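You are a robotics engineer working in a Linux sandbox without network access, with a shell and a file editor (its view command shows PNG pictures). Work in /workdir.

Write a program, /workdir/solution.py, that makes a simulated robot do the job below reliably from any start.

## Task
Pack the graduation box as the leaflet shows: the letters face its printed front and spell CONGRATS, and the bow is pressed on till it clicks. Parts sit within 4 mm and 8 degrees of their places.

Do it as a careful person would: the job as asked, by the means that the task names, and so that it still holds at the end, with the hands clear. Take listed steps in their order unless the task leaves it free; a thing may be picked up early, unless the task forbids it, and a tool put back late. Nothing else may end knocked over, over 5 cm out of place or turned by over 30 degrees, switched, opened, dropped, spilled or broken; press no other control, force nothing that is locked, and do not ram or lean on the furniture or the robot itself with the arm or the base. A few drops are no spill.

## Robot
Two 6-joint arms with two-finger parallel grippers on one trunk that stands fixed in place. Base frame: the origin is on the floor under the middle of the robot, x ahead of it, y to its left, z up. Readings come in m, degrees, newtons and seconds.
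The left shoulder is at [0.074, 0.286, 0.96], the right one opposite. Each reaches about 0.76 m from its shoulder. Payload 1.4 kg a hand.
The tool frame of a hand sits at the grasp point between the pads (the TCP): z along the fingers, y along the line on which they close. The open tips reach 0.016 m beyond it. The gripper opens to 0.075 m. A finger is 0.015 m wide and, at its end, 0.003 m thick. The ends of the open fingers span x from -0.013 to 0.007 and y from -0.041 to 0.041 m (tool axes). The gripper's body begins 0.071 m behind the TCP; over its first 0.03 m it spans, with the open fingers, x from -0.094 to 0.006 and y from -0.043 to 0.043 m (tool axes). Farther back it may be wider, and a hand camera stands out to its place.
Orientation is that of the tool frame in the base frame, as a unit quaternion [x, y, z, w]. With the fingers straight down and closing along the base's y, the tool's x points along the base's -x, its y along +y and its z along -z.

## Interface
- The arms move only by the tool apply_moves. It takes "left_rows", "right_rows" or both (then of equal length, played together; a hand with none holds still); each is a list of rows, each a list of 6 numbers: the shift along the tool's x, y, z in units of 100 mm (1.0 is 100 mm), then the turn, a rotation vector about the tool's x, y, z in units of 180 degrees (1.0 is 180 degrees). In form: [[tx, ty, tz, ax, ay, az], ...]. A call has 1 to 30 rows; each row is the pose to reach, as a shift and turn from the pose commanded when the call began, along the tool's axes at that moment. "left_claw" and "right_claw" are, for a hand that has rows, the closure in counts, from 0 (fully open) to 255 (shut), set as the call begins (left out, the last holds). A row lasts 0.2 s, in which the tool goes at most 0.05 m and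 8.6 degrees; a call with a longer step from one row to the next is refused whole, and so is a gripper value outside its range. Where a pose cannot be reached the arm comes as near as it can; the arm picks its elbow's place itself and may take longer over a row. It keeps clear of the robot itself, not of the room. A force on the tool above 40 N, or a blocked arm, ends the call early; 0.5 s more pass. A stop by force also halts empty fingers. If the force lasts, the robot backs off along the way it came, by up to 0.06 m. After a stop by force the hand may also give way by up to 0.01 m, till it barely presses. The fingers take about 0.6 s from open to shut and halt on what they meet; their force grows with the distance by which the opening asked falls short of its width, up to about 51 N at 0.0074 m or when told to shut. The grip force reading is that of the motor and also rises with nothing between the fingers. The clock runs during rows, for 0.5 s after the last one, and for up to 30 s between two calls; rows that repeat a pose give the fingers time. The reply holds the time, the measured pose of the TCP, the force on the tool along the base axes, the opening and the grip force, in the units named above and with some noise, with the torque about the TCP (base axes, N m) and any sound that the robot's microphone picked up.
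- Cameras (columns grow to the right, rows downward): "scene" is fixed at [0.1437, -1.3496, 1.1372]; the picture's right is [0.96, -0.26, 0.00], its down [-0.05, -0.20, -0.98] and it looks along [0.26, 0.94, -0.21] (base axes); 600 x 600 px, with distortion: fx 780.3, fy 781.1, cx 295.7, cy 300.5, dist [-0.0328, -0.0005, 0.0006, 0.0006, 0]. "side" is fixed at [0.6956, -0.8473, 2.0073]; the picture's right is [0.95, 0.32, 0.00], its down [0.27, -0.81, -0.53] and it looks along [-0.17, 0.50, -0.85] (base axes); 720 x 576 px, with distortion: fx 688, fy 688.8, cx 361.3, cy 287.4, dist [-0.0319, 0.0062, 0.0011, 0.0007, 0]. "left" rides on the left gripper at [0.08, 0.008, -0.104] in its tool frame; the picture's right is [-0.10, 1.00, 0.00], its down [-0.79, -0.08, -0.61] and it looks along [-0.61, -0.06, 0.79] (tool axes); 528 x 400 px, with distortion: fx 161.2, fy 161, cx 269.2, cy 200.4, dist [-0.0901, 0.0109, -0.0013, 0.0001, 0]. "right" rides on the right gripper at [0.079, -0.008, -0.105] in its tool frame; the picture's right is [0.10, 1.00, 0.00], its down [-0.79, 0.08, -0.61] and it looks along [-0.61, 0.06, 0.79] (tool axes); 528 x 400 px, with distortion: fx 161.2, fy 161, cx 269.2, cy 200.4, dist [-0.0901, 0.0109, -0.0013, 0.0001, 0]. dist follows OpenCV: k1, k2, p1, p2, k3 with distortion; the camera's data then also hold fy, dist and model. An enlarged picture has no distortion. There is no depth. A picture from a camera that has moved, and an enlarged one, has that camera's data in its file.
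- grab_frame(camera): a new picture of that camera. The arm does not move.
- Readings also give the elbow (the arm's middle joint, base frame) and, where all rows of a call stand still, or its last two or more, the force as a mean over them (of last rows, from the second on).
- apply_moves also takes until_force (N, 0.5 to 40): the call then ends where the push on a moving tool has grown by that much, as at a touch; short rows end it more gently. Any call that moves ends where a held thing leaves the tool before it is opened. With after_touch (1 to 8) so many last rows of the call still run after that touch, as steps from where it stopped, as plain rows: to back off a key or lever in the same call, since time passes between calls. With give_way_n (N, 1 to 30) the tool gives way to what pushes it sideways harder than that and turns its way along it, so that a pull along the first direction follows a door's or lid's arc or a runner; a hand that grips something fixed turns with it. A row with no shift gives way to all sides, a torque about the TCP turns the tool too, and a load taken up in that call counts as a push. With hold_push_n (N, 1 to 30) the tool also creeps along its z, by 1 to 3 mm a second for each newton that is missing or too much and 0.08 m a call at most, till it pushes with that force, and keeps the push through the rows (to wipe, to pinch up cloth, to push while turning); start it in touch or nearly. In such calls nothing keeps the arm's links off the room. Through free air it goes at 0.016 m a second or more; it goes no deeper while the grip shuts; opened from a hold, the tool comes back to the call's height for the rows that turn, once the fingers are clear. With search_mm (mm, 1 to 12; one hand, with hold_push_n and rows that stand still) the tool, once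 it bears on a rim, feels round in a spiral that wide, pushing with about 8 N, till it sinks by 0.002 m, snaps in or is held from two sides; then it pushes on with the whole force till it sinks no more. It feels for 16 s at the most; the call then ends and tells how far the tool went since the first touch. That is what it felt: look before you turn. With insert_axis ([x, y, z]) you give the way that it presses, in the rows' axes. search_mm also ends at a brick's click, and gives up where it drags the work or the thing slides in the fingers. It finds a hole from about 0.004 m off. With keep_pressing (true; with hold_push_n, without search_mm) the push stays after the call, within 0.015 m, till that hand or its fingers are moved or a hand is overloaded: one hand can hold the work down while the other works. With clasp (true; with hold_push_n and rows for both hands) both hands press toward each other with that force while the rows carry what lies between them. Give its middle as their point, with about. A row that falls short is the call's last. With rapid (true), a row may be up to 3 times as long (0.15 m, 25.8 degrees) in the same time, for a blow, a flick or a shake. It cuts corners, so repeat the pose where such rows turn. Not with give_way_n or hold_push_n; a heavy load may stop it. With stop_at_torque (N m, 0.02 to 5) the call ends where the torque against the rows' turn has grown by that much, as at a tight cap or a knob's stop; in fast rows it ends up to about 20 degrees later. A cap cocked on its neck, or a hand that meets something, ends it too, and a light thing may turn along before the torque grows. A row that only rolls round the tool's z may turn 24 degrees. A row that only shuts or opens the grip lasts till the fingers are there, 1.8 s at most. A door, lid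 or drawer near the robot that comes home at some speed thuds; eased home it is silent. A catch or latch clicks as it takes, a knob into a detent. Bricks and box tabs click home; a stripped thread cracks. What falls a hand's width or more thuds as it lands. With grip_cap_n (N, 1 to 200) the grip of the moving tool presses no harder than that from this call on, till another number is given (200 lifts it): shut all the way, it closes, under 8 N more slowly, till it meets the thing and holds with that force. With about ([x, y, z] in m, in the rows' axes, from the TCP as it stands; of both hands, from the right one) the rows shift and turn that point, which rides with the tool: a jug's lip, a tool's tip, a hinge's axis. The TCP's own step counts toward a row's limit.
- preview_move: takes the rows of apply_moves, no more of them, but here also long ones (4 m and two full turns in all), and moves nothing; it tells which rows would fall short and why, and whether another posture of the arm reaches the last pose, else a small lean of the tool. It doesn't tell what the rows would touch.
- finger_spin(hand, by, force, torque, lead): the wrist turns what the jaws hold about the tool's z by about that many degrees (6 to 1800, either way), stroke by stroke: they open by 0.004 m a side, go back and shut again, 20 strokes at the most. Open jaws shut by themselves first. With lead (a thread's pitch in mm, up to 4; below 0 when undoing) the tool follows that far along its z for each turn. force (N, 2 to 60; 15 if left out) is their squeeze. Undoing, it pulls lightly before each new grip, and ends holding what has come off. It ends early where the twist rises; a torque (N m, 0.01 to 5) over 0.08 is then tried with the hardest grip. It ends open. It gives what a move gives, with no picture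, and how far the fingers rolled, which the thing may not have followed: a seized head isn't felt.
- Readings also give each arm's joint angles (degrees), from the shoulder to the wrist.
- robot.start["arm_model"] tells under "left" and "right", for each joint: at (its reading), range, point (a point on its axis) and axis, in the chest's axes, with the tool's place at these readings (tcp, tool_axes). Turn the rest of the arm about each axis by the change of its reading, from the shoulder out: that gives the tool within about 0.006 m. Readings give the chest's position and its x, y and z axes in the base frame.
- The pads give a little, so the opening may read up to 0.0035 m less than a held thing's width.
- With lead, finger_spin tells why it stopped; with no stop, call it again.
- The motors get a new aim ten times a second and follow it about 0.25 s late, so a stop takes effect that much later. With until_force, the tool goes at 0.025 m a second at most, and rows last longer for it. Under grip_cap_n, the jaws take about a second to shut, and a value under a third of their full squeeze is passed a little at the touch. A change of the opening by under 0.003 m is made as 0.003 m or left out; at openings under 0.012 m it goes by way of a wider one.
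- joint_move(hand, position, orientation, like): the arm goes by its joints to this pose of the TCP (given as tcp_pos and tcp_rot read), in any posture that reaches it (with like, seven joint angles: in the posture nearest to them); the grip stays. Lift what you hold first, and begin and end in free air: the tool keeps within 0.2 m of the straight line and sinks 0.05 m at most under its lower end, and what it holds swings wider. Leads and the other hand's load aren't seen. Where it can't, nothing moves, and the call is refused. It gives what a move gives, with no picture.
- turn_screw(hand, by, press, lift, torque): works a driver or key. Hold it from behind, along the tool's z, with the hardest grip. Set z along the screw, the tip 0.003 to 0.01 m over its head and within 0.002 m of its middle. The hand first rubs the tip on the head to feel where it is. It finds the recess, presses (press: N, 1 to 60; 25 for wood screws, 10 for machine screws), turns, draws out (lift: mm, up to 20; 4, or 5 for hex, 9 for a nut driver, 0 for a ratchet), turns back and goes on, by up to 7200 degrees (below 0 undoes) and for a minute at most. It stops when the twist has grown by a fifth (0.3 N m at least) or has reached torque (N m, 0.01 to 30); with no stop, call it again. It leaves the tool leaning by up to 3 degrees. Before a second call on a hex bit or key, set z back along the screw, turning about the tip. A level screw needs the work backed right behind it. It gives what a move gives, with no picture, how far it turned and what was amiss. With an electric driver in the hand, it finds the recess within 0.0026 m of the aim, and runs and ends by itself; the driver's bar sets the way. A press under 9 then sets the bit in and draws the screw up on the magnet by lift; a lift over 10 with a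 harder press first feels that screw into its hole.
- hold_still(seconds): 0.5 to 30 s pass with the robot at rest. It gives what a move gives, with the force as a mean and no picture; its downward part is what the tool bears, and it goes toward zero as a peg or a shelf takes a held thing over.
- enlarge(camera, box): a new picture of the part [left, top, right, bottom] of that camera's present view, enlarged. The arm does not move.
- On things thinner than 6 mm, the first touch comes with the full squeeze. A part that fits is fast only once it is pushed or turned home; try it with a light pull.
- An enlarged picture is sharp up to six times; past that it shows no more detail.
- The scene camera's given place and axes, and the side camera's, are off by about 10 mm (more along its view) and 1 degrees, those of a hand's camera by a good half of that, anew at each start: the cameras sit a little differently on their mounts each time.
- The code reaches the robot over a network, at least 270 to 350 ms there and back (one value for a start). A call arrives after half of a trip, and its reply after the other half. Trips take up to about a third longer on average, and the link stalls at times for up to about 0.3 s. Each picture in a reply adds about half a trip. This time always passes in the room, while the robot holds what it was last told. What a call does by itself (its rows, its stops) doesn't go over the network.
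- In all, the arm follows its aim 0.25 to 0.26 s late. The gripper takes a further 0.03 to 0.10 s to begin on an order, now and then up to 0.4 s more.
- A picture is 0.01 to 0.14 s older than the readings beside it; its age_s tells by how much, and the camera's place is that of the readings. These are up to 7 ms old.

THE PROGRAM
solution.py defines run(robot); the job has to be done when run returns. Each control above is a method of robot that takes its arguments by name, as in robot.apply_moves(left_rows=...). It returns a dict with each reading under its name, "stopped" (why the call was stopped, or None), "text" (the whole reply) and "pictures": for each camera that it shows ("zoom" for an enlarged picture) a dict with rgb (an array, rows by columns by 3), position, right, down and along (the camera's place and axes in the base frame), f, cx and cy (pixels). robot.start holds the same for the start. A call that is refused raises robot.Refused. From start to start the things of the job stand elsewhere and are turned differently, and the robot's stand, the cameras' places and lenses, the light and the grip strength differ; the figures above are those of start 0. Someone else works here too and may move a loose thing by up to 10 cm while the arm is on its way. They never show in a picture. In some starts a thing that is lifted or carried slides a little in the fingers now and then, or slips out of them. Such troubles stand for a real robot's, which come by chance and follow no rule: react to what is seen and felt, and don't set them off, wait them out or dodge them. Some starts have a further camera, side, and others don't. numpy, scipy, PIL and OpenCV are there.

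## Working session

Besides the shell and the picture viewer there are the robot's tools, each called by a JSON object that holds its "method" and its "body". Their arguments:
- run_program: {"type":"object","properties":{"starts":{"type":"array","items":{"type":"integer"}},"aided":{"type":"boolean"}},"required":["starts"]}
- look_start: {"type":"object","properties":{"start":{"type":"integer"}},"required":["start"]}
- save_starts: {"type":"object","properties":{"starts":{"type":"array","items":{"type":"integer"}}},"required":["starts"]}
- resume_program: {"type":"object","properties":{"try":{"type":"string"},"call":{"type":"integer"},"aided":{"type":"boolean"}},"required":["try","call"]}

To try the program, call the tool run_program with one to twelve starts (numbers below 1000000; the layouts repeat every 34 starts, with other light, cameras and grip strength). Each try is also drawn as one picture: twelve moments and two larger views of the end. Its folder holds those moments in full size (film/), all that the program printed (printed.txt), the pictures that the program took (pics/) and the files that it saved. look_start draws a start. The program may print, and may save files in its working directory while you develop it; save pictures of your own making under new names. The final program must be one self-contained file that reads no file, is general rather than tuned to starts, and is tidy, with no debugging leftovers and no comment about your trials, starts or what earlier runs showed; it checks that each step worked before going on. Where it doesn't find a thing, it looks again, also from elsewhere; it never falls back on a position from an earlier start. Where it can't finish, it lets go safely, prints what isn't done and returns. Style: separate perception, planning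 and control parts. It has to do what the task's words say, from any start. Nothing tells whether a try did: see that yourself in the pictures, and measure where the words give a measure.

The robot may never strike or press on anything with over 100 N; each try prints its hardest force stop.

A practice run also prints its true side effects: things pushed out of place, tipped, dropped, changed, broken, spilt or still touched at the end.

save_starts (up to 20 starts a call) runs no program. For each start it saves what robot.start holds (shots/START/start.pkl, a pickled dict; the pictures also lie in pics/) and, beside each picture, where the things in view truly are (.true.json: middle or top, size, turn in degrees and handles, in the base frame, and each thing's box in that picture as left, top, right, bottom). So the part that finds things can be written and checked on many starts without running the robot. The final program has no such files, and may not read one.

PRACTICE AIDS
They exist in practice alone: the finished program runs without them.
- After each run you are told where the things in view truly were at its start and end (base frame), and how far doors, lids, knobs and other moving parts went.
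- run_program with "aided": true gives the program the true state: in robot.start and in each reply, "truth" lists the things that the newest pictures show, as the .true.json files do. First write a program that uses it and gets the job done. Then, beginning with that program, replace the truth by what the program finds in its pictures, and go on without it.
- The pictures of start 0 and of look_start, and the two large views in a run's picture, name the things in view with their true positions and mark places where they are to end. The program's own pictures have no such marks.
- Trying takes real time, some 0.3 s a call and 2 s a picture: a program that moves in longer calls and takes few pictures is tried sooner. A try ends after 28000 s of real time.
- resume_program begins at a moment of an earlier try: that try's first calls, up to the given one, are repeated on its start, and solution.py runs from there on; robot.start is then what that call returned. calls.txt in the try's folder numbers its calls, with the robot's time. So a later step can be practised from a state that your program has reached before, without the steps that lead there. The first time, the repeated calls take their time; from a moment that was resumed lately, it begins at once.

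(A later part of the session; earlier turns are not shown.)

View /workdir/dev/g.png

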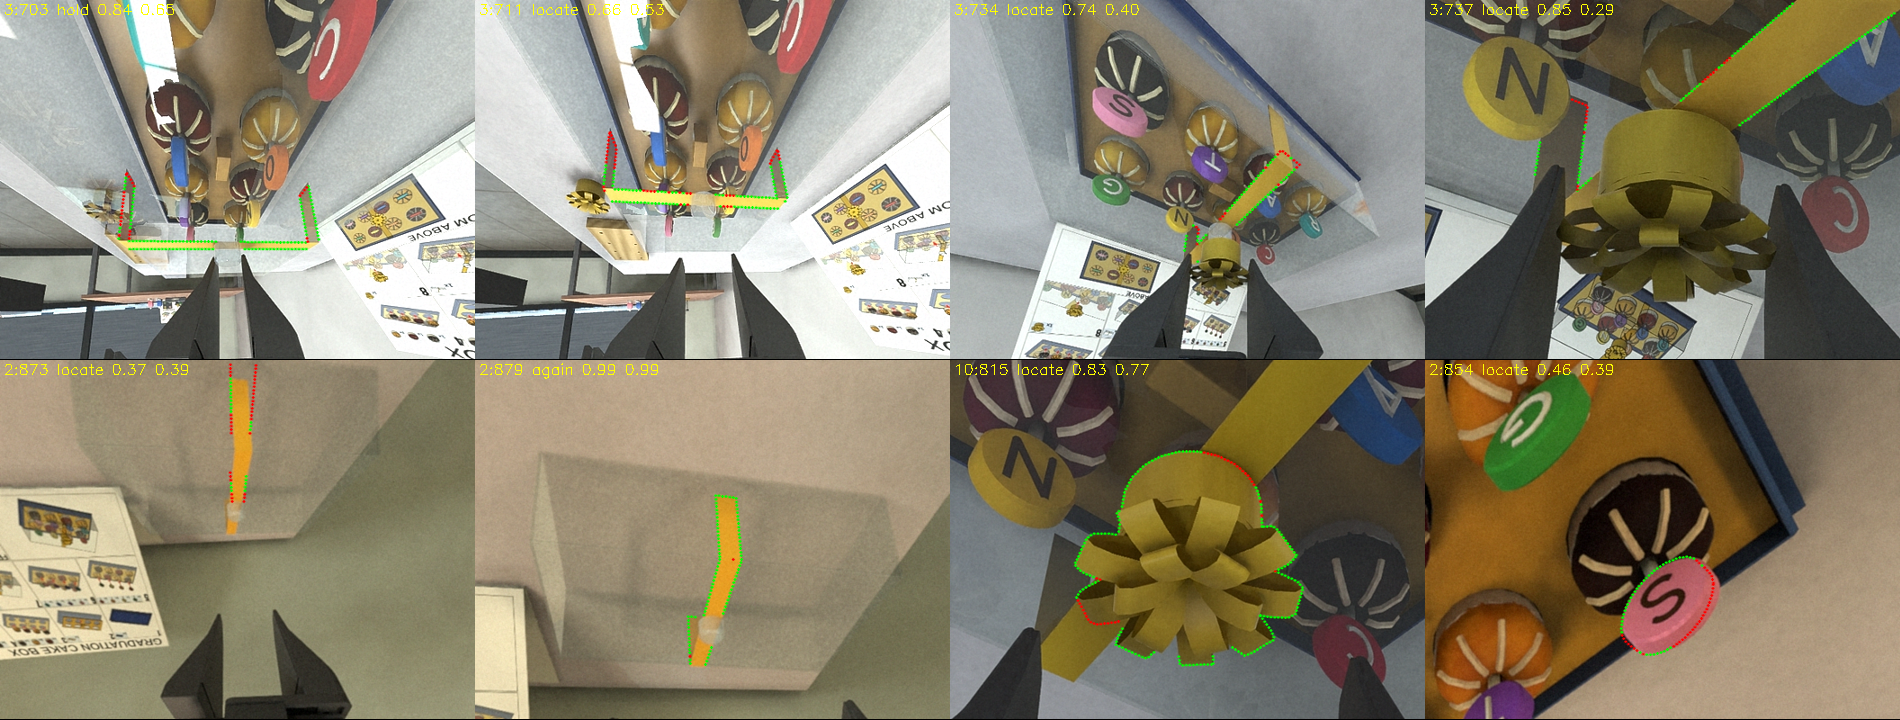

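```bash
cd /workdir && wc -l src/*.py && cat build.sh && cat src/10_geometry.py src/20_robot.py src/25_shapes.py
```

```text
   149 src/10_geometry.py
   136 src/20_robot.py
   368 src/25_shapes.py
   312 src/30_vision.py
   107 src/40_calibration.py
   226 src/45_survey.py
    53 src/50_planning.py
   291 src/55_moves.py
   171 src/60_control.py
   218 src/65_hand.py
   198 src/70_job.py
  2229 total
#!/bin/bash
# build.sh [experiment [snapshot.pkl]]: with an experiment file the development wrapper is added
cd /workdir
if [ -n "$1" ]; then cat src/[0-8]*.py dev/wrap.py dev/$1.py > solution.py; else cat src/*.py | grep -Ev '^\s*(if fit: )?note\(' > solution.py; fi
if [ -n "$2" ]; then python3 -c "
import sys,zlib,base64,re
f=sys.argv[1]; print('SNAP_N =',re.findall(r'job(\d+)',f)[0]); print('SNAP =',repr(base64.b85encode(zlib.compress(open(f,'rb').read())).decode()))" $2 >> solution.py; fi
python3 -m py_compile solution.py
"""Packs the graduation cake box: insert, cakes, letter picks, lid and bow."""
import itertools
from dataclasses import dataclass, replace

import cv2
import numpy as np
from scipy.optimize import least_squares, linear_sum_assignment
from scipy.spatial import ConvexHull
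from scipy.spatial.transform import Rotation

MM = 0.001
DEG = np.pi / 180
X, Y, Z = range(3)


class Trouble(Exception):
    """A step did not work as planned."""


class Stopped(Trouble):
    """The robot has ended a move early."""


class Lost(Trouble):
    """A thing is not where it was thought to be."""

    def __init__(self, thing):
        super().__init__(f"the {thing.name} is not where it was")
        self.thing = thing


# ======================================================================================
# Geometry. Poses are 4 x 4 matrices, or stacks of them.
# ======================================================================================

def turn(axis, angle):
    angle = np.asarray(angle, float)
    pose = np.zeros(angle.shape + (4, 4)) + np.eye(4)
    i, j = (axis + 1) % 3, (axis + 2) % 3
    pose[..., i, i] = pose[..., j, j] = np.cos(angle)
    pose[..., j, i], pose[..., i, j] = np.sin(angle), -np.sin(angle)
    return pose


def shift(x=0.0, y=0.0, z=0.0):
    offset = np.stack(np.broadcast_arrays(x, y, z), -1)
    pose = np.zeros(offset.shape[:-1] + (4, 4)) + np.eye(4)
    pose[..., :3, 3] = offset
    return pose


def upright(x, y, z, yaw=0.0):
    return shift(x, y, z) @ turn(Z, yaw)


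def inverse(pose):
    return np.linalg.inv(pose)


def screw(twist):
    """The pose of a shift (first three numbers) and a rotation vector (last three)."""
    twist = np.asarray(twist, float)
    pose = shift(twist[..., 0], twist[..., 1], twist[..., 2])
    pose[..., :3, :3] = Rotation.from_rotvec(twist[..., 3:]).as_matrix()
    return pose


def unscrew(pose):
    return np.concatenate([pose[..., :3, 3], Rotation.from_matrix(pose[..., :3, :3]).as_rotvec()], -1)


def carry(pose, points):
    """Points of a frame, given in the frame that the pose refers to."""
    points = np.asarray(points, float)
    if points.ndim == 1:
        return pose[..., :3, :3] @ points + pose[..., :3, 3]
    return points @ np.swapaxes(pose[..., :3, :3], -1, -2) + pose[..., None, :3, 3]


def origin(pose):
    return pose[..., :3, 3]


def heading(pose):
    return np.arctan2(pose[..., 1, 0] - pose[..., 0, 1], pose[..., 0, 0] + pose[..., 1, 1])


def lean(pose):
    return np.arccos(np.clip(pose[..., 2, 2], -1, 1))


def alike(pose, other):
    """The pose, turned half round if that makes it face more like the other."""
    return pose @ turn(Z, np.pi * round((heading(other) - heading(pose)) / np.pi))


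def wrap(angle, period=2 * np.pi):
    return (angle + period / 2) % period - period / 2


def length(vectors):
    return np.linalg.norm(vectors, axis=-1)


def unit_length(vectors):
    return vectors / length(vectors)[..., None]


def apart(a, b):
    """Horizontal distance of two poses."""
    return length(origin(a)[..., :2] - origin(b)[..., :2])


def ramp(value, low, high):
    return np.clip((value - low) / (high - low), 0, 1)


def rectangle(half_x, half_y, z, per_side=1):
    corners = np.array([[1, 1], [-1, 1], [-1, -1], [1, -1], [1, 1]]) * [half_x, half_y]
    flat = np.concatenate([np.linspace(a, b, per_side, endpoint=False) for a, b in zip(corners, corners[1:])])
    return np.c_[flat, np.full(len(flat), z)]


def circle(radius, z, x=0.0, y=0.0, count=24):
    angle = np.arange(count) * 2 * np.pi / count
    return np.c_[x + radius * np.cos(angle), y + radius * np.sin(angle), np.full(count, z)]


def lattice(*axes):
    """All combinations of the given values, one to a row."""
    return np.stack(np.meshgrid(*axes, indexing="ij"), -1).reshape(-1, len(axes))


def part_above(solid, heights):
    """The part of a convex solid that lies above a plane, given the heights of its corners over that plane."""
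    above, below = lattice(np.flatnonzero(heights > 0), np.flatnonzero(heights <= 0)).T
    shares = heights[above] / (heights[above] - heights[below])
    return np.r_[solid[heights > 0], solid[above] + shares[:, None] * (solid[below] - solid[above])]


def planes_of(solid):
    return np.unique(np.round(ConvexHull(solid).equations, 6), axis=0)


def pierce(planes, start, ends, margin=1.5 * MM):
    """Whether each line from the start to an end passes through the convex solid with these planes."""
    slope = (ends - start) @ planes[:, :3].T + 1e-12
    crossing = (margin - planes[:, :3] @ start - planes[:, 3]) / slope
    return np.where(slope < 0, crossing, 0).max(1, initial=0) < np.where(slope > 0, crossing, 1).min(1, initial=1)


# ======================================================================================
# The robot's model
# ======================================================================================

JOINT_LOW = np.array([-140, -70, 24, -83, 8, -112]) * DEG
JOINT_HIGH = np.array([140, 112, 165, 85, 172, 112]) * DEG
UPPER_ARM, FOREARM, FOREARM_OFFSET, WRIST_LINK = 0.264, 0.245, 0.06, 0.074
SHOULDER_OUT = 0.02
FLANGE_TO_TCP = np.array([0.044, 0.0, 0.1663])
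FULL_GAP = 0.075
PAD, TIP = np.array([[-2.5, 0, 9.5], [6, 0, 16]]) * MM
CAMERA, CAMERA_RADIUS = np.array([0.09, 0, -0.12]), 0.016

# Sections of a finger in the tool frame (mm): z, x of its back, x of its front, inner y, outer y.
FINGER = np.array([[16, 6, -5, 0, 2.8], [14, 6, -7.3, 0, 3.2], [8, 6, -12.5, 0, 4.25], [0, 6, -19.5, 0.1, 5.7],
                   [-10, 6, -28.4, 0.8, 7.35], [-25, 6.4, -41.5, 1.7, 13.3], [-42, 6.4, -59.2, 2.9, 20.6]]) * MM


def finger_solids(gap):
    """Both fingers as convex pieces."""
    solids = []
    for side in (1, -1):
        sections = [lattice([back, front], side * (gap / 2 + np.array([inner, outer])), [z])
                    for z, back, front, inner, outer in FINGER]
        solids += [np.r_[a, b] for a, b in zip(sections, sections[1:])]
    return solids


def hand_balls(gap):
    """The fingers without their very tips, the gripper's body and the camera, as centres and radii."""
    fingers = [lattice(np.linspace(back, front, 3), np.array([-1, 1]) * (gap / 2 + outer), [z])
               for z, back, front, _, outer in FINGER[2:]]
    centres = np.concatenate(fingers + [lattice([0.006, -0.044, -0.094], [-0.043, 0, 0.043], [-0.065, -0.1]),
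                                        CAMERA + lattice([0], [-0.008, 0.008], [0])])
    return centres, np.r_[np.zeros(len(centres) - 2), CAMERA_RADIUS, CAMERA_RADIUS]


def tool_pose(point, azimuth, tilt):
    """The hand with level jaws and its fingers swung from straight down towards the azimuth."""
    point = np.asarray(point, float)
    return upright(point[..., 0], point[..., 1], point[..., 2], azimuth) @ turn(Y, np.pi - np.asarray(tilt))


def gravity_load(joints):
    """Torque of the arm's own weight on the shoulder and the elbow."""
    forearm = joints[..., 1] + joints[..., 2]
    elbow = 1.48 * np.sin(forearm + joints[..., 3]) + 4.76 * np.sin(forearm) - 1.34 * np.cos(forearm)
    return np.stack([elbow + 8.0 * np.sin(joints[..., 1]), elbow], -1)


class Kinematics:
    """One arm: its nominal chain, which the readings follow, and the errors found by calibration."""

    MOST_DRIFT = 0.15
    PLAY_WIDTH = np.array([0.25, 3, 3, 1.5, 0.7, 0.7]) * DEG
    BACKLASH = np.array([0.18, 0.22, 0.06, 0.08, 0.18, 0.08]) * DEG

    def __init__(self, side, chest):
        self.sign = 1 if side == "right" else -1
        self.base = np.asarray(chest) + [0.06, -0.3 * self.sign, 0.0]
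        self.offsets = np.zeros(6)
        self.flex = np.zeros(2)
        self.drift = np.zeros(6)
        self.backlash = self.BACKLASH
        self.stance = np.eye(4)
        self.mount = np.eye(4)
        self.camera_in_hand = np.eye(4)

    def forward(self, joints):
        q = np.moveaxis(np.asarray(joints), -1, 0)
        return (shift(*self.base) @ turn(Z, self.sign * q[0]) @ shift(SHOULDER_OUT) @ turn(Y, q[1])
                @ shift(z=UPPER_ARM) @ turn(Y, q[2]) @ shift(-FOREARM_OFFSET, 0, FOREARM) @ turn(Y, q[3])
                @ shift(z=WRIST_LINK) @ turn(X, self.sign * (q[4] - np.pi / 2)) @ turn(Z, self.sign * q[5])
                @ shift(*FLANGE_TO_TCP))

    def backward(self, pose):
        wrist = carry(pose, -FLANGE_TO_TCP) - self.base
        azimuth = np.arctan2(wrist[..., 1], wrist[..., 0])
        local = turn(Z, -azimuth) @ pose
        pitch = np.arctan2(local[..., 0, 2], local[..., 2, 2]) % (2 * np.pi)
        swing = -np.arcsin(np.clip(local[..., 1, 2], -1, 1))
        roll = np.arctan2(local[..., 1, 0], local[..., 1, 1])
        out = length(wrist[..., :2]) - SHOULDER_OUT - WRIST_LINK * np.sin(pitch)
        up = wrist[..., 2] - WRIST_LINK * np.cos(pitch)
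        lower = np.hypot(FOREARM_OFFSET, FOREARM)
        bend = np.arccos(np.clip((out ** 2 + up ** 2 - UPPER_ARM ** 2 - lower ** 2) / (2 * UPPER_ARM * lower), -1, 1))
        shoulder = np.arctan2(out, up) - np.arctan2(lower * np.sin(bend), UPPER_ARM + lower * np.cos(bend))
        elbow = bend + np.arctan2(FOREARM_OFFSET, FOREARM)
        return np.stack([self.sign * azimuth, shoulder, elbow, pitch - shoulder - elbow,
                         np.pi / 2 + self.sign * swing, self.sign * roll], -1)

    def play(self, lag):
        """How far the links trail the motors, for the lag of the motors behind their commands."""
        return -self.backlash * np.tanh(lag / self.PLAY_WIDTH)

    def error(self, joints):
        """True minus read joint angles: offsets, sag, and a drift of the hand that the joints make up to a limit."""
        small, pose = 1e-4, self.forward(joints)
        pose[..., :3, :3] = Rotation.from_rotvec(small * self.drift[3:]).as_matrix() @ pose[..., :3, :3]
        pose[..., :3, 3] += small * self.drift[:3]
        drift = wrap(self.backward(pose) - joints) / small
        error = self.offsets + drift / np.maximum(1, np.abs(drift).max(-1, keepdims=True) / self.MOST_DRIFT)
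        error[..., 1:3] += self.flex * gravity_load(joints)
        return error

    def camera(self, joints):
        return self.stance @ self.forward(joints + self.error(joints)) @ self.mount

    def hand(self, joints):
        """Where the fingers truly are at these joint angles."""
        return self.camera(joints) @ inverse(self.camera_in_hand)

    def joints(self, hand, rounds=8):
        """The joint angles that put the fingers there; outside the limits if it is out of reach."""
        true = self.backward(inverse(self.stance) @ hand @ (self.camera_in_hand @ inverse(self.mount)))
        joints = true - self.offsets
        for _ in range(rounds):
            joints = true - self.error(np.clip(joints, JOINT_LOW, JOINT_HIGH))
        joints[..., 2] = np.where(true[..., 2] < JOINT_LOW[2] - 3 * DEG, true[..., 2], joints[..., 2])
        return joints

    def margin(self, hand):
        """Angle to the nearest joint limit; negative out of reach."""
        joints = self.joints(hand, 2)
        return np.minimum(joints - JOINT_LOW, JOINT_HIGH - joints).min(-1)

    def azimuth(self, point):
        return np.arctan2(point[..., 1] - self.base[1], point[..., 0] - self.base[0])

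    def jacobian(self, joints, point):
        """Motion of a point of the hand, and turn of the hand, for each joint (base axes)."""
        step = 1e-4
        here, there = self.hand(joints), self.hand(joints + step * np.eye(6))
        return np.c_[carry(there, point) - carry(here, point), unscrew(there @ inverse(here))[:, 3:]].T / step


# ======================================================================================
# The parts. Sizes are in mm for the full-size kit; all of them follow one measured scale.
# A part's frame stands on its foot, with x along its long side. The box is printed on -y.
# ======================================================================================

# As the leaflet shows them: the back row, then the front row, each from the left.
SLOTS = [(x, y) for y in (33.76, -33.76) for x in (-92.4, -30.8, 30.8, 92.4)]
FLAVOURS = ["chocolate", "lemon", "red velvet", "lemon", "lemon", "red velvet", "lemon", "chocolate"]
LETTERS = "CONGRATS"
CRUMBS = {"chocolate": (0.2, 0.16, 0.14), "lemon": (0.93, 0.65, 0.3), "red velvet": (0.45, 0.16, 0.17)}
LETTER_HUES = np.array([358, 26, 50, 114, 178, 219, 268, 336]) * DEG


def total(rgb):
    return rgb.sum(-1) + 0.05


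def saturation(rgb):
    return (rgb.max(-1) - rgb.min(-1)) / total(rgb)


def hue(rgb):
    return np.arctan2(np.sqrt(3) * (rgb[..., 1] - rgb[..., 2]), 2 * rgb[..., 0] - rgb[..., 1] - rgb[..., 2])


def vivid(rgb):
    """Strong colours, and weaker ones that are no shade of wood."""
    cool = np.maximum(rgb[..., 2] - rgb[..., 1], rgb[..., 1] - rgb[..., 0]) / total(rgb)
    weak = ramp(saturation(rgb), 0.07, 0.13) * ramp(cool, 0.02, 0.06)
    return np.maximum(ramp(saturation(rgb), 0.3, 0.42), weak) * ramp(total(rgb), 0.4, 0.7)


COLOURS = {
    "navy": lambda c: ramp((c[..., 2] - c[..., 0]) / total(c), 0.06, 0.16),
    "gold": lambda c: ramp((np.minimum(c[..., 0], 1.3 * c[..., 1]) - c[..., 2]) / total(c), 0.06, 0.18),
    "filled box": lambda c: np.max([COLOURS["navy"](c), COLOURS["gold"](c), ramp(total(c), 0.7, 0.45)], 0),
    "not table": lambda c: np.maximum(ramp((c[..., 0] - c[..., 2]) / total(c), 0.04, 0.12), ramp(total(c), 1.7, 1.2)),
    "table": lambda c: ramp(total(c), 1.8, 2.3) * ramp(saturation(c), 0.08, 0.04),
    "crumb": lambda c: -0.8 * np.log(c[..., 2] + 0.04),
    "blue": lambda c: c[..., 2],
    "dark": lambda c: -np.log(total(c)),
    "ink": lambda c: -0.7 * np.log(c[..., 0] + 0.05),
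    "red share": lambda c: c[..., 0] / total(c),
    "vivid": vivid,
    "any": lambda c: 2.5 * np.log(c + 0.06),
    "ribbon": lambda c: 6 * (np.minimum(c[..., 0], 1.3 * c[..., 1]) - c[..., 2]).clip(0) / total(c),
    "finger": lambda c: ramp(total(c) / 3, 0.65, 0.45) * ramp(saturation(c), 0.2, 0.1),
}


def block(half_x, half_y, low, high, per_side=1):
    return np.r_[rectangle(half_x, half_y, low, per_side), rectangle(half_x, half_y, high, per_side)]


def lathe(*profile):
    return np.concatenate([circle(radius, z) for radius, z in profile])


@dataclass
class Grip:
    """How a part is held: at spots (x, y, azimuth of the hand, cost), with the fingertips above a floor."""

    spots: list
    height: float
    floor: float
    width: float
    force: float
    slack: float = 9
    weight: float = 0
    squash: float = 0


class Shape:
    """A part whose outline shows as the end of one colour."""

    colour = plan_colour = None
    plan_height, least_score, least_support, usable_support, sure_support = 0, 0.55, 0.5, 0, 0.75
    plan_yaws = np.arange(0, 180, 3) * DEG
    symmetry, berth, most_lean, wobble, pivot = 2, 15 * MM, 1.5 * DEG, 0.4 * DEG, 0
    is_hand = snug = False
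    # The room that it takes, as upright columns: x, y, half length, half width, rounding, top.
    COLUMNS = []

    def __init__(self, scale=1.0):
        self.unit = scale * MM
        self.columns = np.array(self.COLUMNS) * self.unit
        self.footprint = np.concatenate([np.zeros((1, 3))] + [rectangle(half_x, half_y, 0, 8) + circle(rounding, 0, x, y, 32)
                                                              for x, y, half_x, half_y, rounding, _ in self.columns[:1]])
        self.solids = [solid * self.unit for solid in self.build()]
        self.screens = [planes_of(solid * self.unit) for solid in self.opaque()]
        self.corners = np.concatenate(self.solids + [np.zeros((1, 3))])
        self.height, self.radius = self.corners[:, 2].max(), length(self.corners[:, :2]).max()

    def build(self):
        """Its convex pieces."""
        return []

    def opaque(self):
        """The pieces that hide what is behind them."""
        return self.build()

    def hides(self, camera, points):
        return np.any([np.zeros(len(points), bool)] + [pierce(planes, camera, points) for planes in self.screens], 0)

    def pattern(self, x, y):
        """Where the plan colour is and where it is not, seen from above."""
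        radius = np.hypot(x, y)
        return radius < 18, (radius > 29) & (radius < 35)

    def contour(self, view, pose):
        """Points of its edges, their normals in the picture, and the colour that ends there."""
        return [(*silhouette(view, pose, self.solids), self.colour)]

    def levelled(self, pose):
        """The upright pose that leaves the pivot where it is."""
        height = self.pivot * self.unit
        return upright(*carry(pose, [0, 0, height]), heading(pose)) @ shift(z=-height)

    def settle(self, views, pose, reach):
        """A first guess that is near enough for the fit of the edges."""
        return pose


class Fingers(Shape):
    is_hand = True

    def contour(self, view, pose):
        points, normals = silhouette(view, pose, finger_solids(view.gap))
        tips = points[:, 2] > -0.04
        return [(points[tips], normals[tips], "finger")]


class Box(Shape):
    colour = plan_colour = "navy"
    plan_height, least_support = 12, 0.62
    FLOOR, LEDGE = 3.7, 6
    symmetry, grip = 1, Grip(lattice([-131.6, 131.6], [-30, 0, 30], [-90 * DEG, 90 * DEG], [0]), 16, 8, 3, 14)
    COLUMNS = [(0, 0, 139, 79.3, 0, FLOOR), (131.6, 0, 1.5, 73.5, 0, 23.6), (-131.6, 0, 1.5, 73.5, 0, 23.6),
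               (0, 72, 133, 1.5, 0, 23.6), (0, -72, 133, 1.5, 0, 23.6)]

    def build(self):
        return [block(139, 79.3, 0, 3.7, 6), np.r_[block(133.1, 73.5, 3.7, 19.6, 6), rectangle(131.1, 71.5, 23.6, 6)]]

    def opaque(self):
        return [block(half_x, half_y, 0, top) + [x, y, 0] for x, y, half_x, half_y, _, top in self.COLUMNS[1:]]

    def pattern(self, x, y):
        edge = np.maximum(np.abs(x) - 133, np.abs(y) - 73)
        return (edge > -14) & (edge < -2), (edge > 14) & (edge < 26)

    def fill(self):
        """With the insert in it, only a thin dark rim of its own colour is left."""
        self.colour = "filled box"

    def veil(self):
        """Through the lid its colour is washed out, and glare may hide parts of it."""
        self.colour, self.least_support, self.usable_support = "dark", 0.2, 0.9

    def print_seen(self, views, pose):
        """How plainly the lettering shows on the wall at -y."""
        band = lattice(np.arange(-120, 121, 2), [-73.5], [9, 11, 13, 15])
        views = [view for view in views if self.faces(view, pose, band[len(band) // 2], [0, -1, 0]) > 0.3]
        lettered, blank = band[np.abs(band[:, 0]) < 60], band[np.abs(band[:, 0]) > 90]
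        return [contrast([view], "red share", lettered * self.unit, blank * self.unit, pose) for view in views]

    def faces(self, view, pose, point, normal):
        ray = carry(inverse(pose), origin(view.pose)) - point * self.unit
        return ray @ normal / length(ray)


class Insert(Shape):
    colour = plan_colour = "gold"
    plan_height, least_support, snug = 12, 0.58, True
    grip = Grip([(0, 0, 0, 0), (0, 0, 90 * DEG, 0)], 26, 16, 19, 14, slack=14)
    COLUMNS = [(0, 0, 129, 69.45, 0, 12.7), (0, 0, 13.5, 5.6, 0, 34)]

    def build(self):
        legs = [np.r_[lattice([-129, 129], [side * 69.45, side * 67], [10.4]), lattice([-124.3, 124.3], [side * 65.1], [0])]
                for side in (1, -1)]
        return [block(129, 69.45, 10.4, 12.7, 6), block(13.5, 5.6, 12.7, 34)] + legs

    def hides(self, camera, points):
        rays = points - camera
        crossings = (camera + rays * (11.5 * self.unit - camera[2]) / rays[:, 2:])[:, None, :2] / self.unit
        through_hole = (length(crossings - SLOTS).min(1) < 17) & (unit_length(rays)[:, 2] < -0.3)
        return super().hides(camera, points) & ~through_hole

    def pattern(self, x, y):
        hole = np.min([np.hypot(x - a, y - b) for a, b in SLOTS], 0)
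        edge = np.maximum(np.abs(x) - 129, np.abs(y) - 69.45)
        return (edge < -3) & (hole > 25), (hole < 16) | (edge > 6) & (edge < 14)

    def contour(self, view, pose):
        inward = -np.tile(circle(1, 0, count=16), (len(SLOTS), 1))
        rims = (np.repeat(np.c_[SLOTS, np.full(len(SLOTS), 12.7)], 16, 0) - 22 * inward) * self.unit
        rays = unit_length(carry(inverse(pose), origin(view.pose)) - rims)
        rims[np.sum(rays * inward, 1) > 0, 2] = 10.4 * self.unit
        normals, steep = picture_normals(view, pose, rims, np.cross(inward, [0, 0, 1]), inward), rays[:, 2] > 0.3
        return super().contour(view, pose) + [(rims[steep], normals[steep], self.colour)]


class Cake(Shape):
    colour, plan_colour = "crumb", "not table"
    plan_height, plan_yaws, least_score, least_support = 30, [0.0], 0.25, 0.35
    COLUMNS = [(0, 0, 0, 0, 22.5, 31), (0, 0, 0, 0, 18, 37), (0, 0, 0, 0, 11, 40)]
    symmetry, grip = 24, Grip([(0, 0, 0, 0), (-5, 0, 0, 3), (-9, 0, 0, 6)], 24, 15, 44.8, 1, squash=3.3)
    LEAST_ICING, HOLE_FLOOR, most_lean = 0.15, 20, 6 * DEG
    DOME = np.array([[21.7, 20.5], [22.4, 23.8], [22.1, 29.6], [17.1, 36.9], [9, 39]])
    SPOKE, SPOKE_RADIUS = np.array([[6.1, 39.8], [12.2, 38.7], [17.3, 36.3], [21.4, 30.8]]), 1.4

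    def build(self):
        return [lathe(*self.DOME), lathe((19, 0), self.DOME[0])]

    def spokes(self, offset=0.0, radii=(9, 12, 15.5, 18.5)):
        """Points on the eight lines of icing, or that angle beside them."""
        profile = np.c_[radii, np.zeros(len(radii)), np.interp(radii, *self.SPOKE.T)]
        return carry(turn(Z, np.arange(8) * np.pi / 4 + offset), profile).reshape(-1, 3) * self.unit

    def icing(self, views, poses):
        return contrast(views, "blue", self.spokes(), self.spokes(np.pi / 8), poses)

    def settle(self, views, pose, reach=12 * MM):
        return climb(lambda poses: self.icing(views, poses), pose, reach, 1.5 * MM, 22.5 * DEG, 7.5 * DEG)

    def contour(self, view, pose):
        radii = np.linspace(*self.SPOKE[[0, -1], 0], 8)
        points = self.spokes(radii=radii)
        along = unit_length(self.spokes(radii=radii + 0.1 * np.sign(radii.mean() - radii)) - points)
        rays = unit_length(carry(inverse(pose), origin(view.pose)) - points)
        facing = np.sum(unit_length(points - [0, 0, 12 * self.unit]) * rays, 1) > 0.45
        across, is_end = unit_length(np.cross(along, rays)), np.resize(np.isin(radii, radii[[0, -1]]), len(points))
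        edges = [(*silhouette(view, pose, self.solids[:1]), self.colour)]
        for side in (1, -1):
            rim = points + side * self.SPOKE_RADIUS * self.unit * across * np.where(is_end, 0.3, 1)[:, None]
            normals = np.where(is_end[:, None], picture_normals(view, pose, rim, across, along),
                               picture_normals(view, pose, rim, along, -side * across))
            edges.append((rim[facing], normals[facing], self.colour))
        return edges


class Bow(Shape):
    colour, plan_colour = "ribbon", "not table"
    plan_height, plan_yaws, least_score, least_support = 27, [0.0], 0.25, 0.4
    symmetry, grip = 24, Grip([(0, 0, 0, 0)], 20, 6, 48, 4, squash=48)
    COLUMNS = [(0, 0, 0, 0, 24.5, 33)]
    LOOP = np.array([[2, 22], [14.3, 21.2], [19.9, 22.8], [23.8, 24.9], [24.9, 26.9], [23.1, 28.3], [18.7, 28.6], [12.9, 27.8]])
    LOOPS = turn(Z, np.arange(9) * 40 * DEG)

    def build(self):
        loop = np.r_[np.insert(self.LOOP, 1, -4, 1), np.insert(self.LOOP, 1, 4, 1)]
        return [lathe((16.8, 0), (16.8, 22)), *carry(self.LOOPS, loop), lathe((10, 22), (16, 31), (15, 33))]

    def contour(self, view, pose):
        return [(*silhouette(view, pose, self.solids[:-1], self.solids[-1:]), self.colour)]

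    def settle(self, views, pose, reach=12 * MM):
        tips = carry(self.LOOPS, lattice([20, 23], [-2.5, 2.5], [27])).reshape(-1, 3) * self.unit
        gaps = carry(self.LOOPS, [[21, 7.6, 26], [24, 8.7, 26], [28, -2, 26], [28, 2, 26]]).reshape(-1, 3) * self.unit
        return climb(lambda poses: contrast(views, self.colour, tips, gaps, poses), pose, reach, 1.5 * MM, 20 * DEG, 8 * DEG)


class Rack(Shape):
    plan_colour, plan_height, least_score = "vivid", 43, 0.45
    COLUMNS = [(0, 0, 102, 43, 0, 20)]
    HOLES, FLOOR = lattice([-76.5, -25.5, 25.5, 76.5], [-27.5, 27.5]), 5

    def build(self):
        return [block(102, 43, 0, 20)]

    def pattern(self, x, y):
        along, across = np.abs(np.abs(np.abs(x) - 51) - 25.5), np.abs(np.abs(y) - 27.5)
        return (along < 9) & (across < 4.5), (along > 20) & (along < 32) & (across < 8) | (np.abs(y) < 5) & (np.abs(x) < 90)


class BareRack(Rack):
    """The rack as it is known when picks are missing from it."""

    colour = plan_colour = "not table"
    plan_height = 12

    def pattern(self, x, y):
        edge = np.maximum(np.abs(x) - 102, np.abs(y) - 43)
        return (edge > -14) & (edge < -2), (edge > 14) & (edge < 26)


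class Pick(Shape):
    MIDDLE, STROKE = 38.5, 2.3
    HALF_WAY, wobble, pivot = 26.5 / MIDDLE, 3 * DEG, MIDDLE
    grip, least_support = Grip([(0, 0, 90 * DEG, 0)], MIDDLE - 4, 0, 29, 12, slack=8), 0.5
    COLUMNS = [(0, 0, 14.5, 4, 0, 46), (0, 0, 9, 4, 0, 53)]
    # The discs with dark letters have the colours of the cakes and the insert, so their outline is not enough.
    DARK_LETTERS = {"O": circle(1, 0)[np.arange(-1, 24), :2] * [6, 8.1],
                    "N": np.concatenate([np.linspace(a, b, 9, endpoint=False) for a, b in
                                         itertools.pairwise(lattice([-5.45, 5.45], [-8.2, 8.2]))])}

    def __init__(self, scale, letter, colour):
        super().__init__(scale)
        self.letter, self.colour = letter, colour

    def build(self):
        disc = lathe((13.5, -4), (14.5, -3), (14.5, 3), (13.5, 4))
        return [disc[:, [0, 2, 1]] + [0, 0, self.MIDDLE], lathe((0.8, 0), (2.1, 2), (2.1, 24))]

    def contour(self, view, pose):
        disc, stick = self.solids
        edges = [(*silhouette(view, pose, [disc]), self.colour), (*silhouette(view, pose, [stick], [disc]), "any")]
        facing = unit_length(carry(inverse(pose), origin(view.pose)) - disc.mean(0))[1]
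        if self.letter in self.DARK_LETTERS and abs(facing) > 0.3:
            line = np.insert(self.DARK_LETTERS[self.letter], 1, -4.2, 1) + [0, 0, self.MIDDLE]
            line = carry(turn(Z, np.pi * (facing > 0)), line * self.unit)
            along = unit_length(np.diff(line, axis=0))
            for side in (1, -1):
                across = np.cross(along, [0, side, 0])
                rim = (line[1:] + line[:-1]) / 2 + across * self.STROKE / 2 * self.unit
                edges.append((rim, picture_normals(view, pose, rim, along, across), "ink"))
        return edges


class Lid(Shape):
    colour, plan_colour = "ribbon", "gold"
    plan_height = TOP = 78
    HALF, snug = (138, 78.4), True
    RIBBON, TAIL = 8, 20
    grip = Grip(lattice([0], [0], np.arange(0, 180, 10) * DEG, [0]), TOP + 9, TOP + 1, 21.2, 20, slack=12, weight=1.1)
    COLUMNS = [(0, 0, *HALF, 0, TOP), (0, 0, 0, 0, 10.6, TOP + 16)]

    def build(self):
        return [block(*self.HALF, 0, self.TOP, 6), lathe((10.6, self.TOP), (10.6, self.TOP + 16))]

    def opaque(self):
        return [block(self.RIBBON, self.HALF[1], self.TOP - 1, self.TOP)]

    def pattern(self, x, y):
        x, y = np.abs(x), np.abs(y)
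        return (x < 5) & (y < 75), (x > 12) & (x < 24) & (y < 75) | (x < 8) & (y > 84) & (y < 96)

    def contour(self, view, pose):
        width, across, camera = self.RIBBON, self.HALF[1], carry(inverse(pose), origin(view.pose))
        tails = [lattice([-width, width], [side * across], [self.TAIL, self.TOP]) * self.unit for side in (1, -1)]
        tails = [tail for tail in tails if abs(unit_length(camera - tail.mean(0))[1]) > 0.25]
        points, normals = silhouette(view, pose, [rectangle(width, across, self.TOP) * self.unit] + tails)
        clear = ~pierce(planes_of(self.solids[1]), camera, points)
        return [(points[clear], normals[clear], self.colour)]


class Stand(Shape):
    """The plate that carries the arms, from the robot's chest."""

    COLUMNS = [(0, 0, 163, 413, 0, -97)]

    def build(self):
        return [block(160, 410, -140, -100)]


class Leaflet(Shape):
    """A card that leans back; it is known by the two pictures at its foot."""

    LEAN, berth, least_score = 35 * DEG, 30 * MM, 0.5
    COLUMNS = [(0, 100 + 0.35 * low, 222, 100 - 0.35 * low, 0, high)
               for low, high in itertools.pairwise([0, 15, 35, 60, 90, 130, 180, 270])]

    def pictures(self, views, poses):
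        printed = np.r_[lattice(np.linspace(48, 154, 6), [0], [15, 34, 54, 73]), lattice([-130, -100, -70], [0], [32, 46])]
        blank = np.r_[lattice([-185, -168, -30, 20, 36, 167, 185], [0], [20, 45, 70]), lattice([-120, 50, 100, 150], [0], [-10, 3]),
                      lattice([110, 130, 150], [0], [85]), lattice([-130, -115], [0], [16])]
        return contrast(views, "not table", printed * self.unit, blank * self.unit, poses @ turn(X, -self.LEAN))
```

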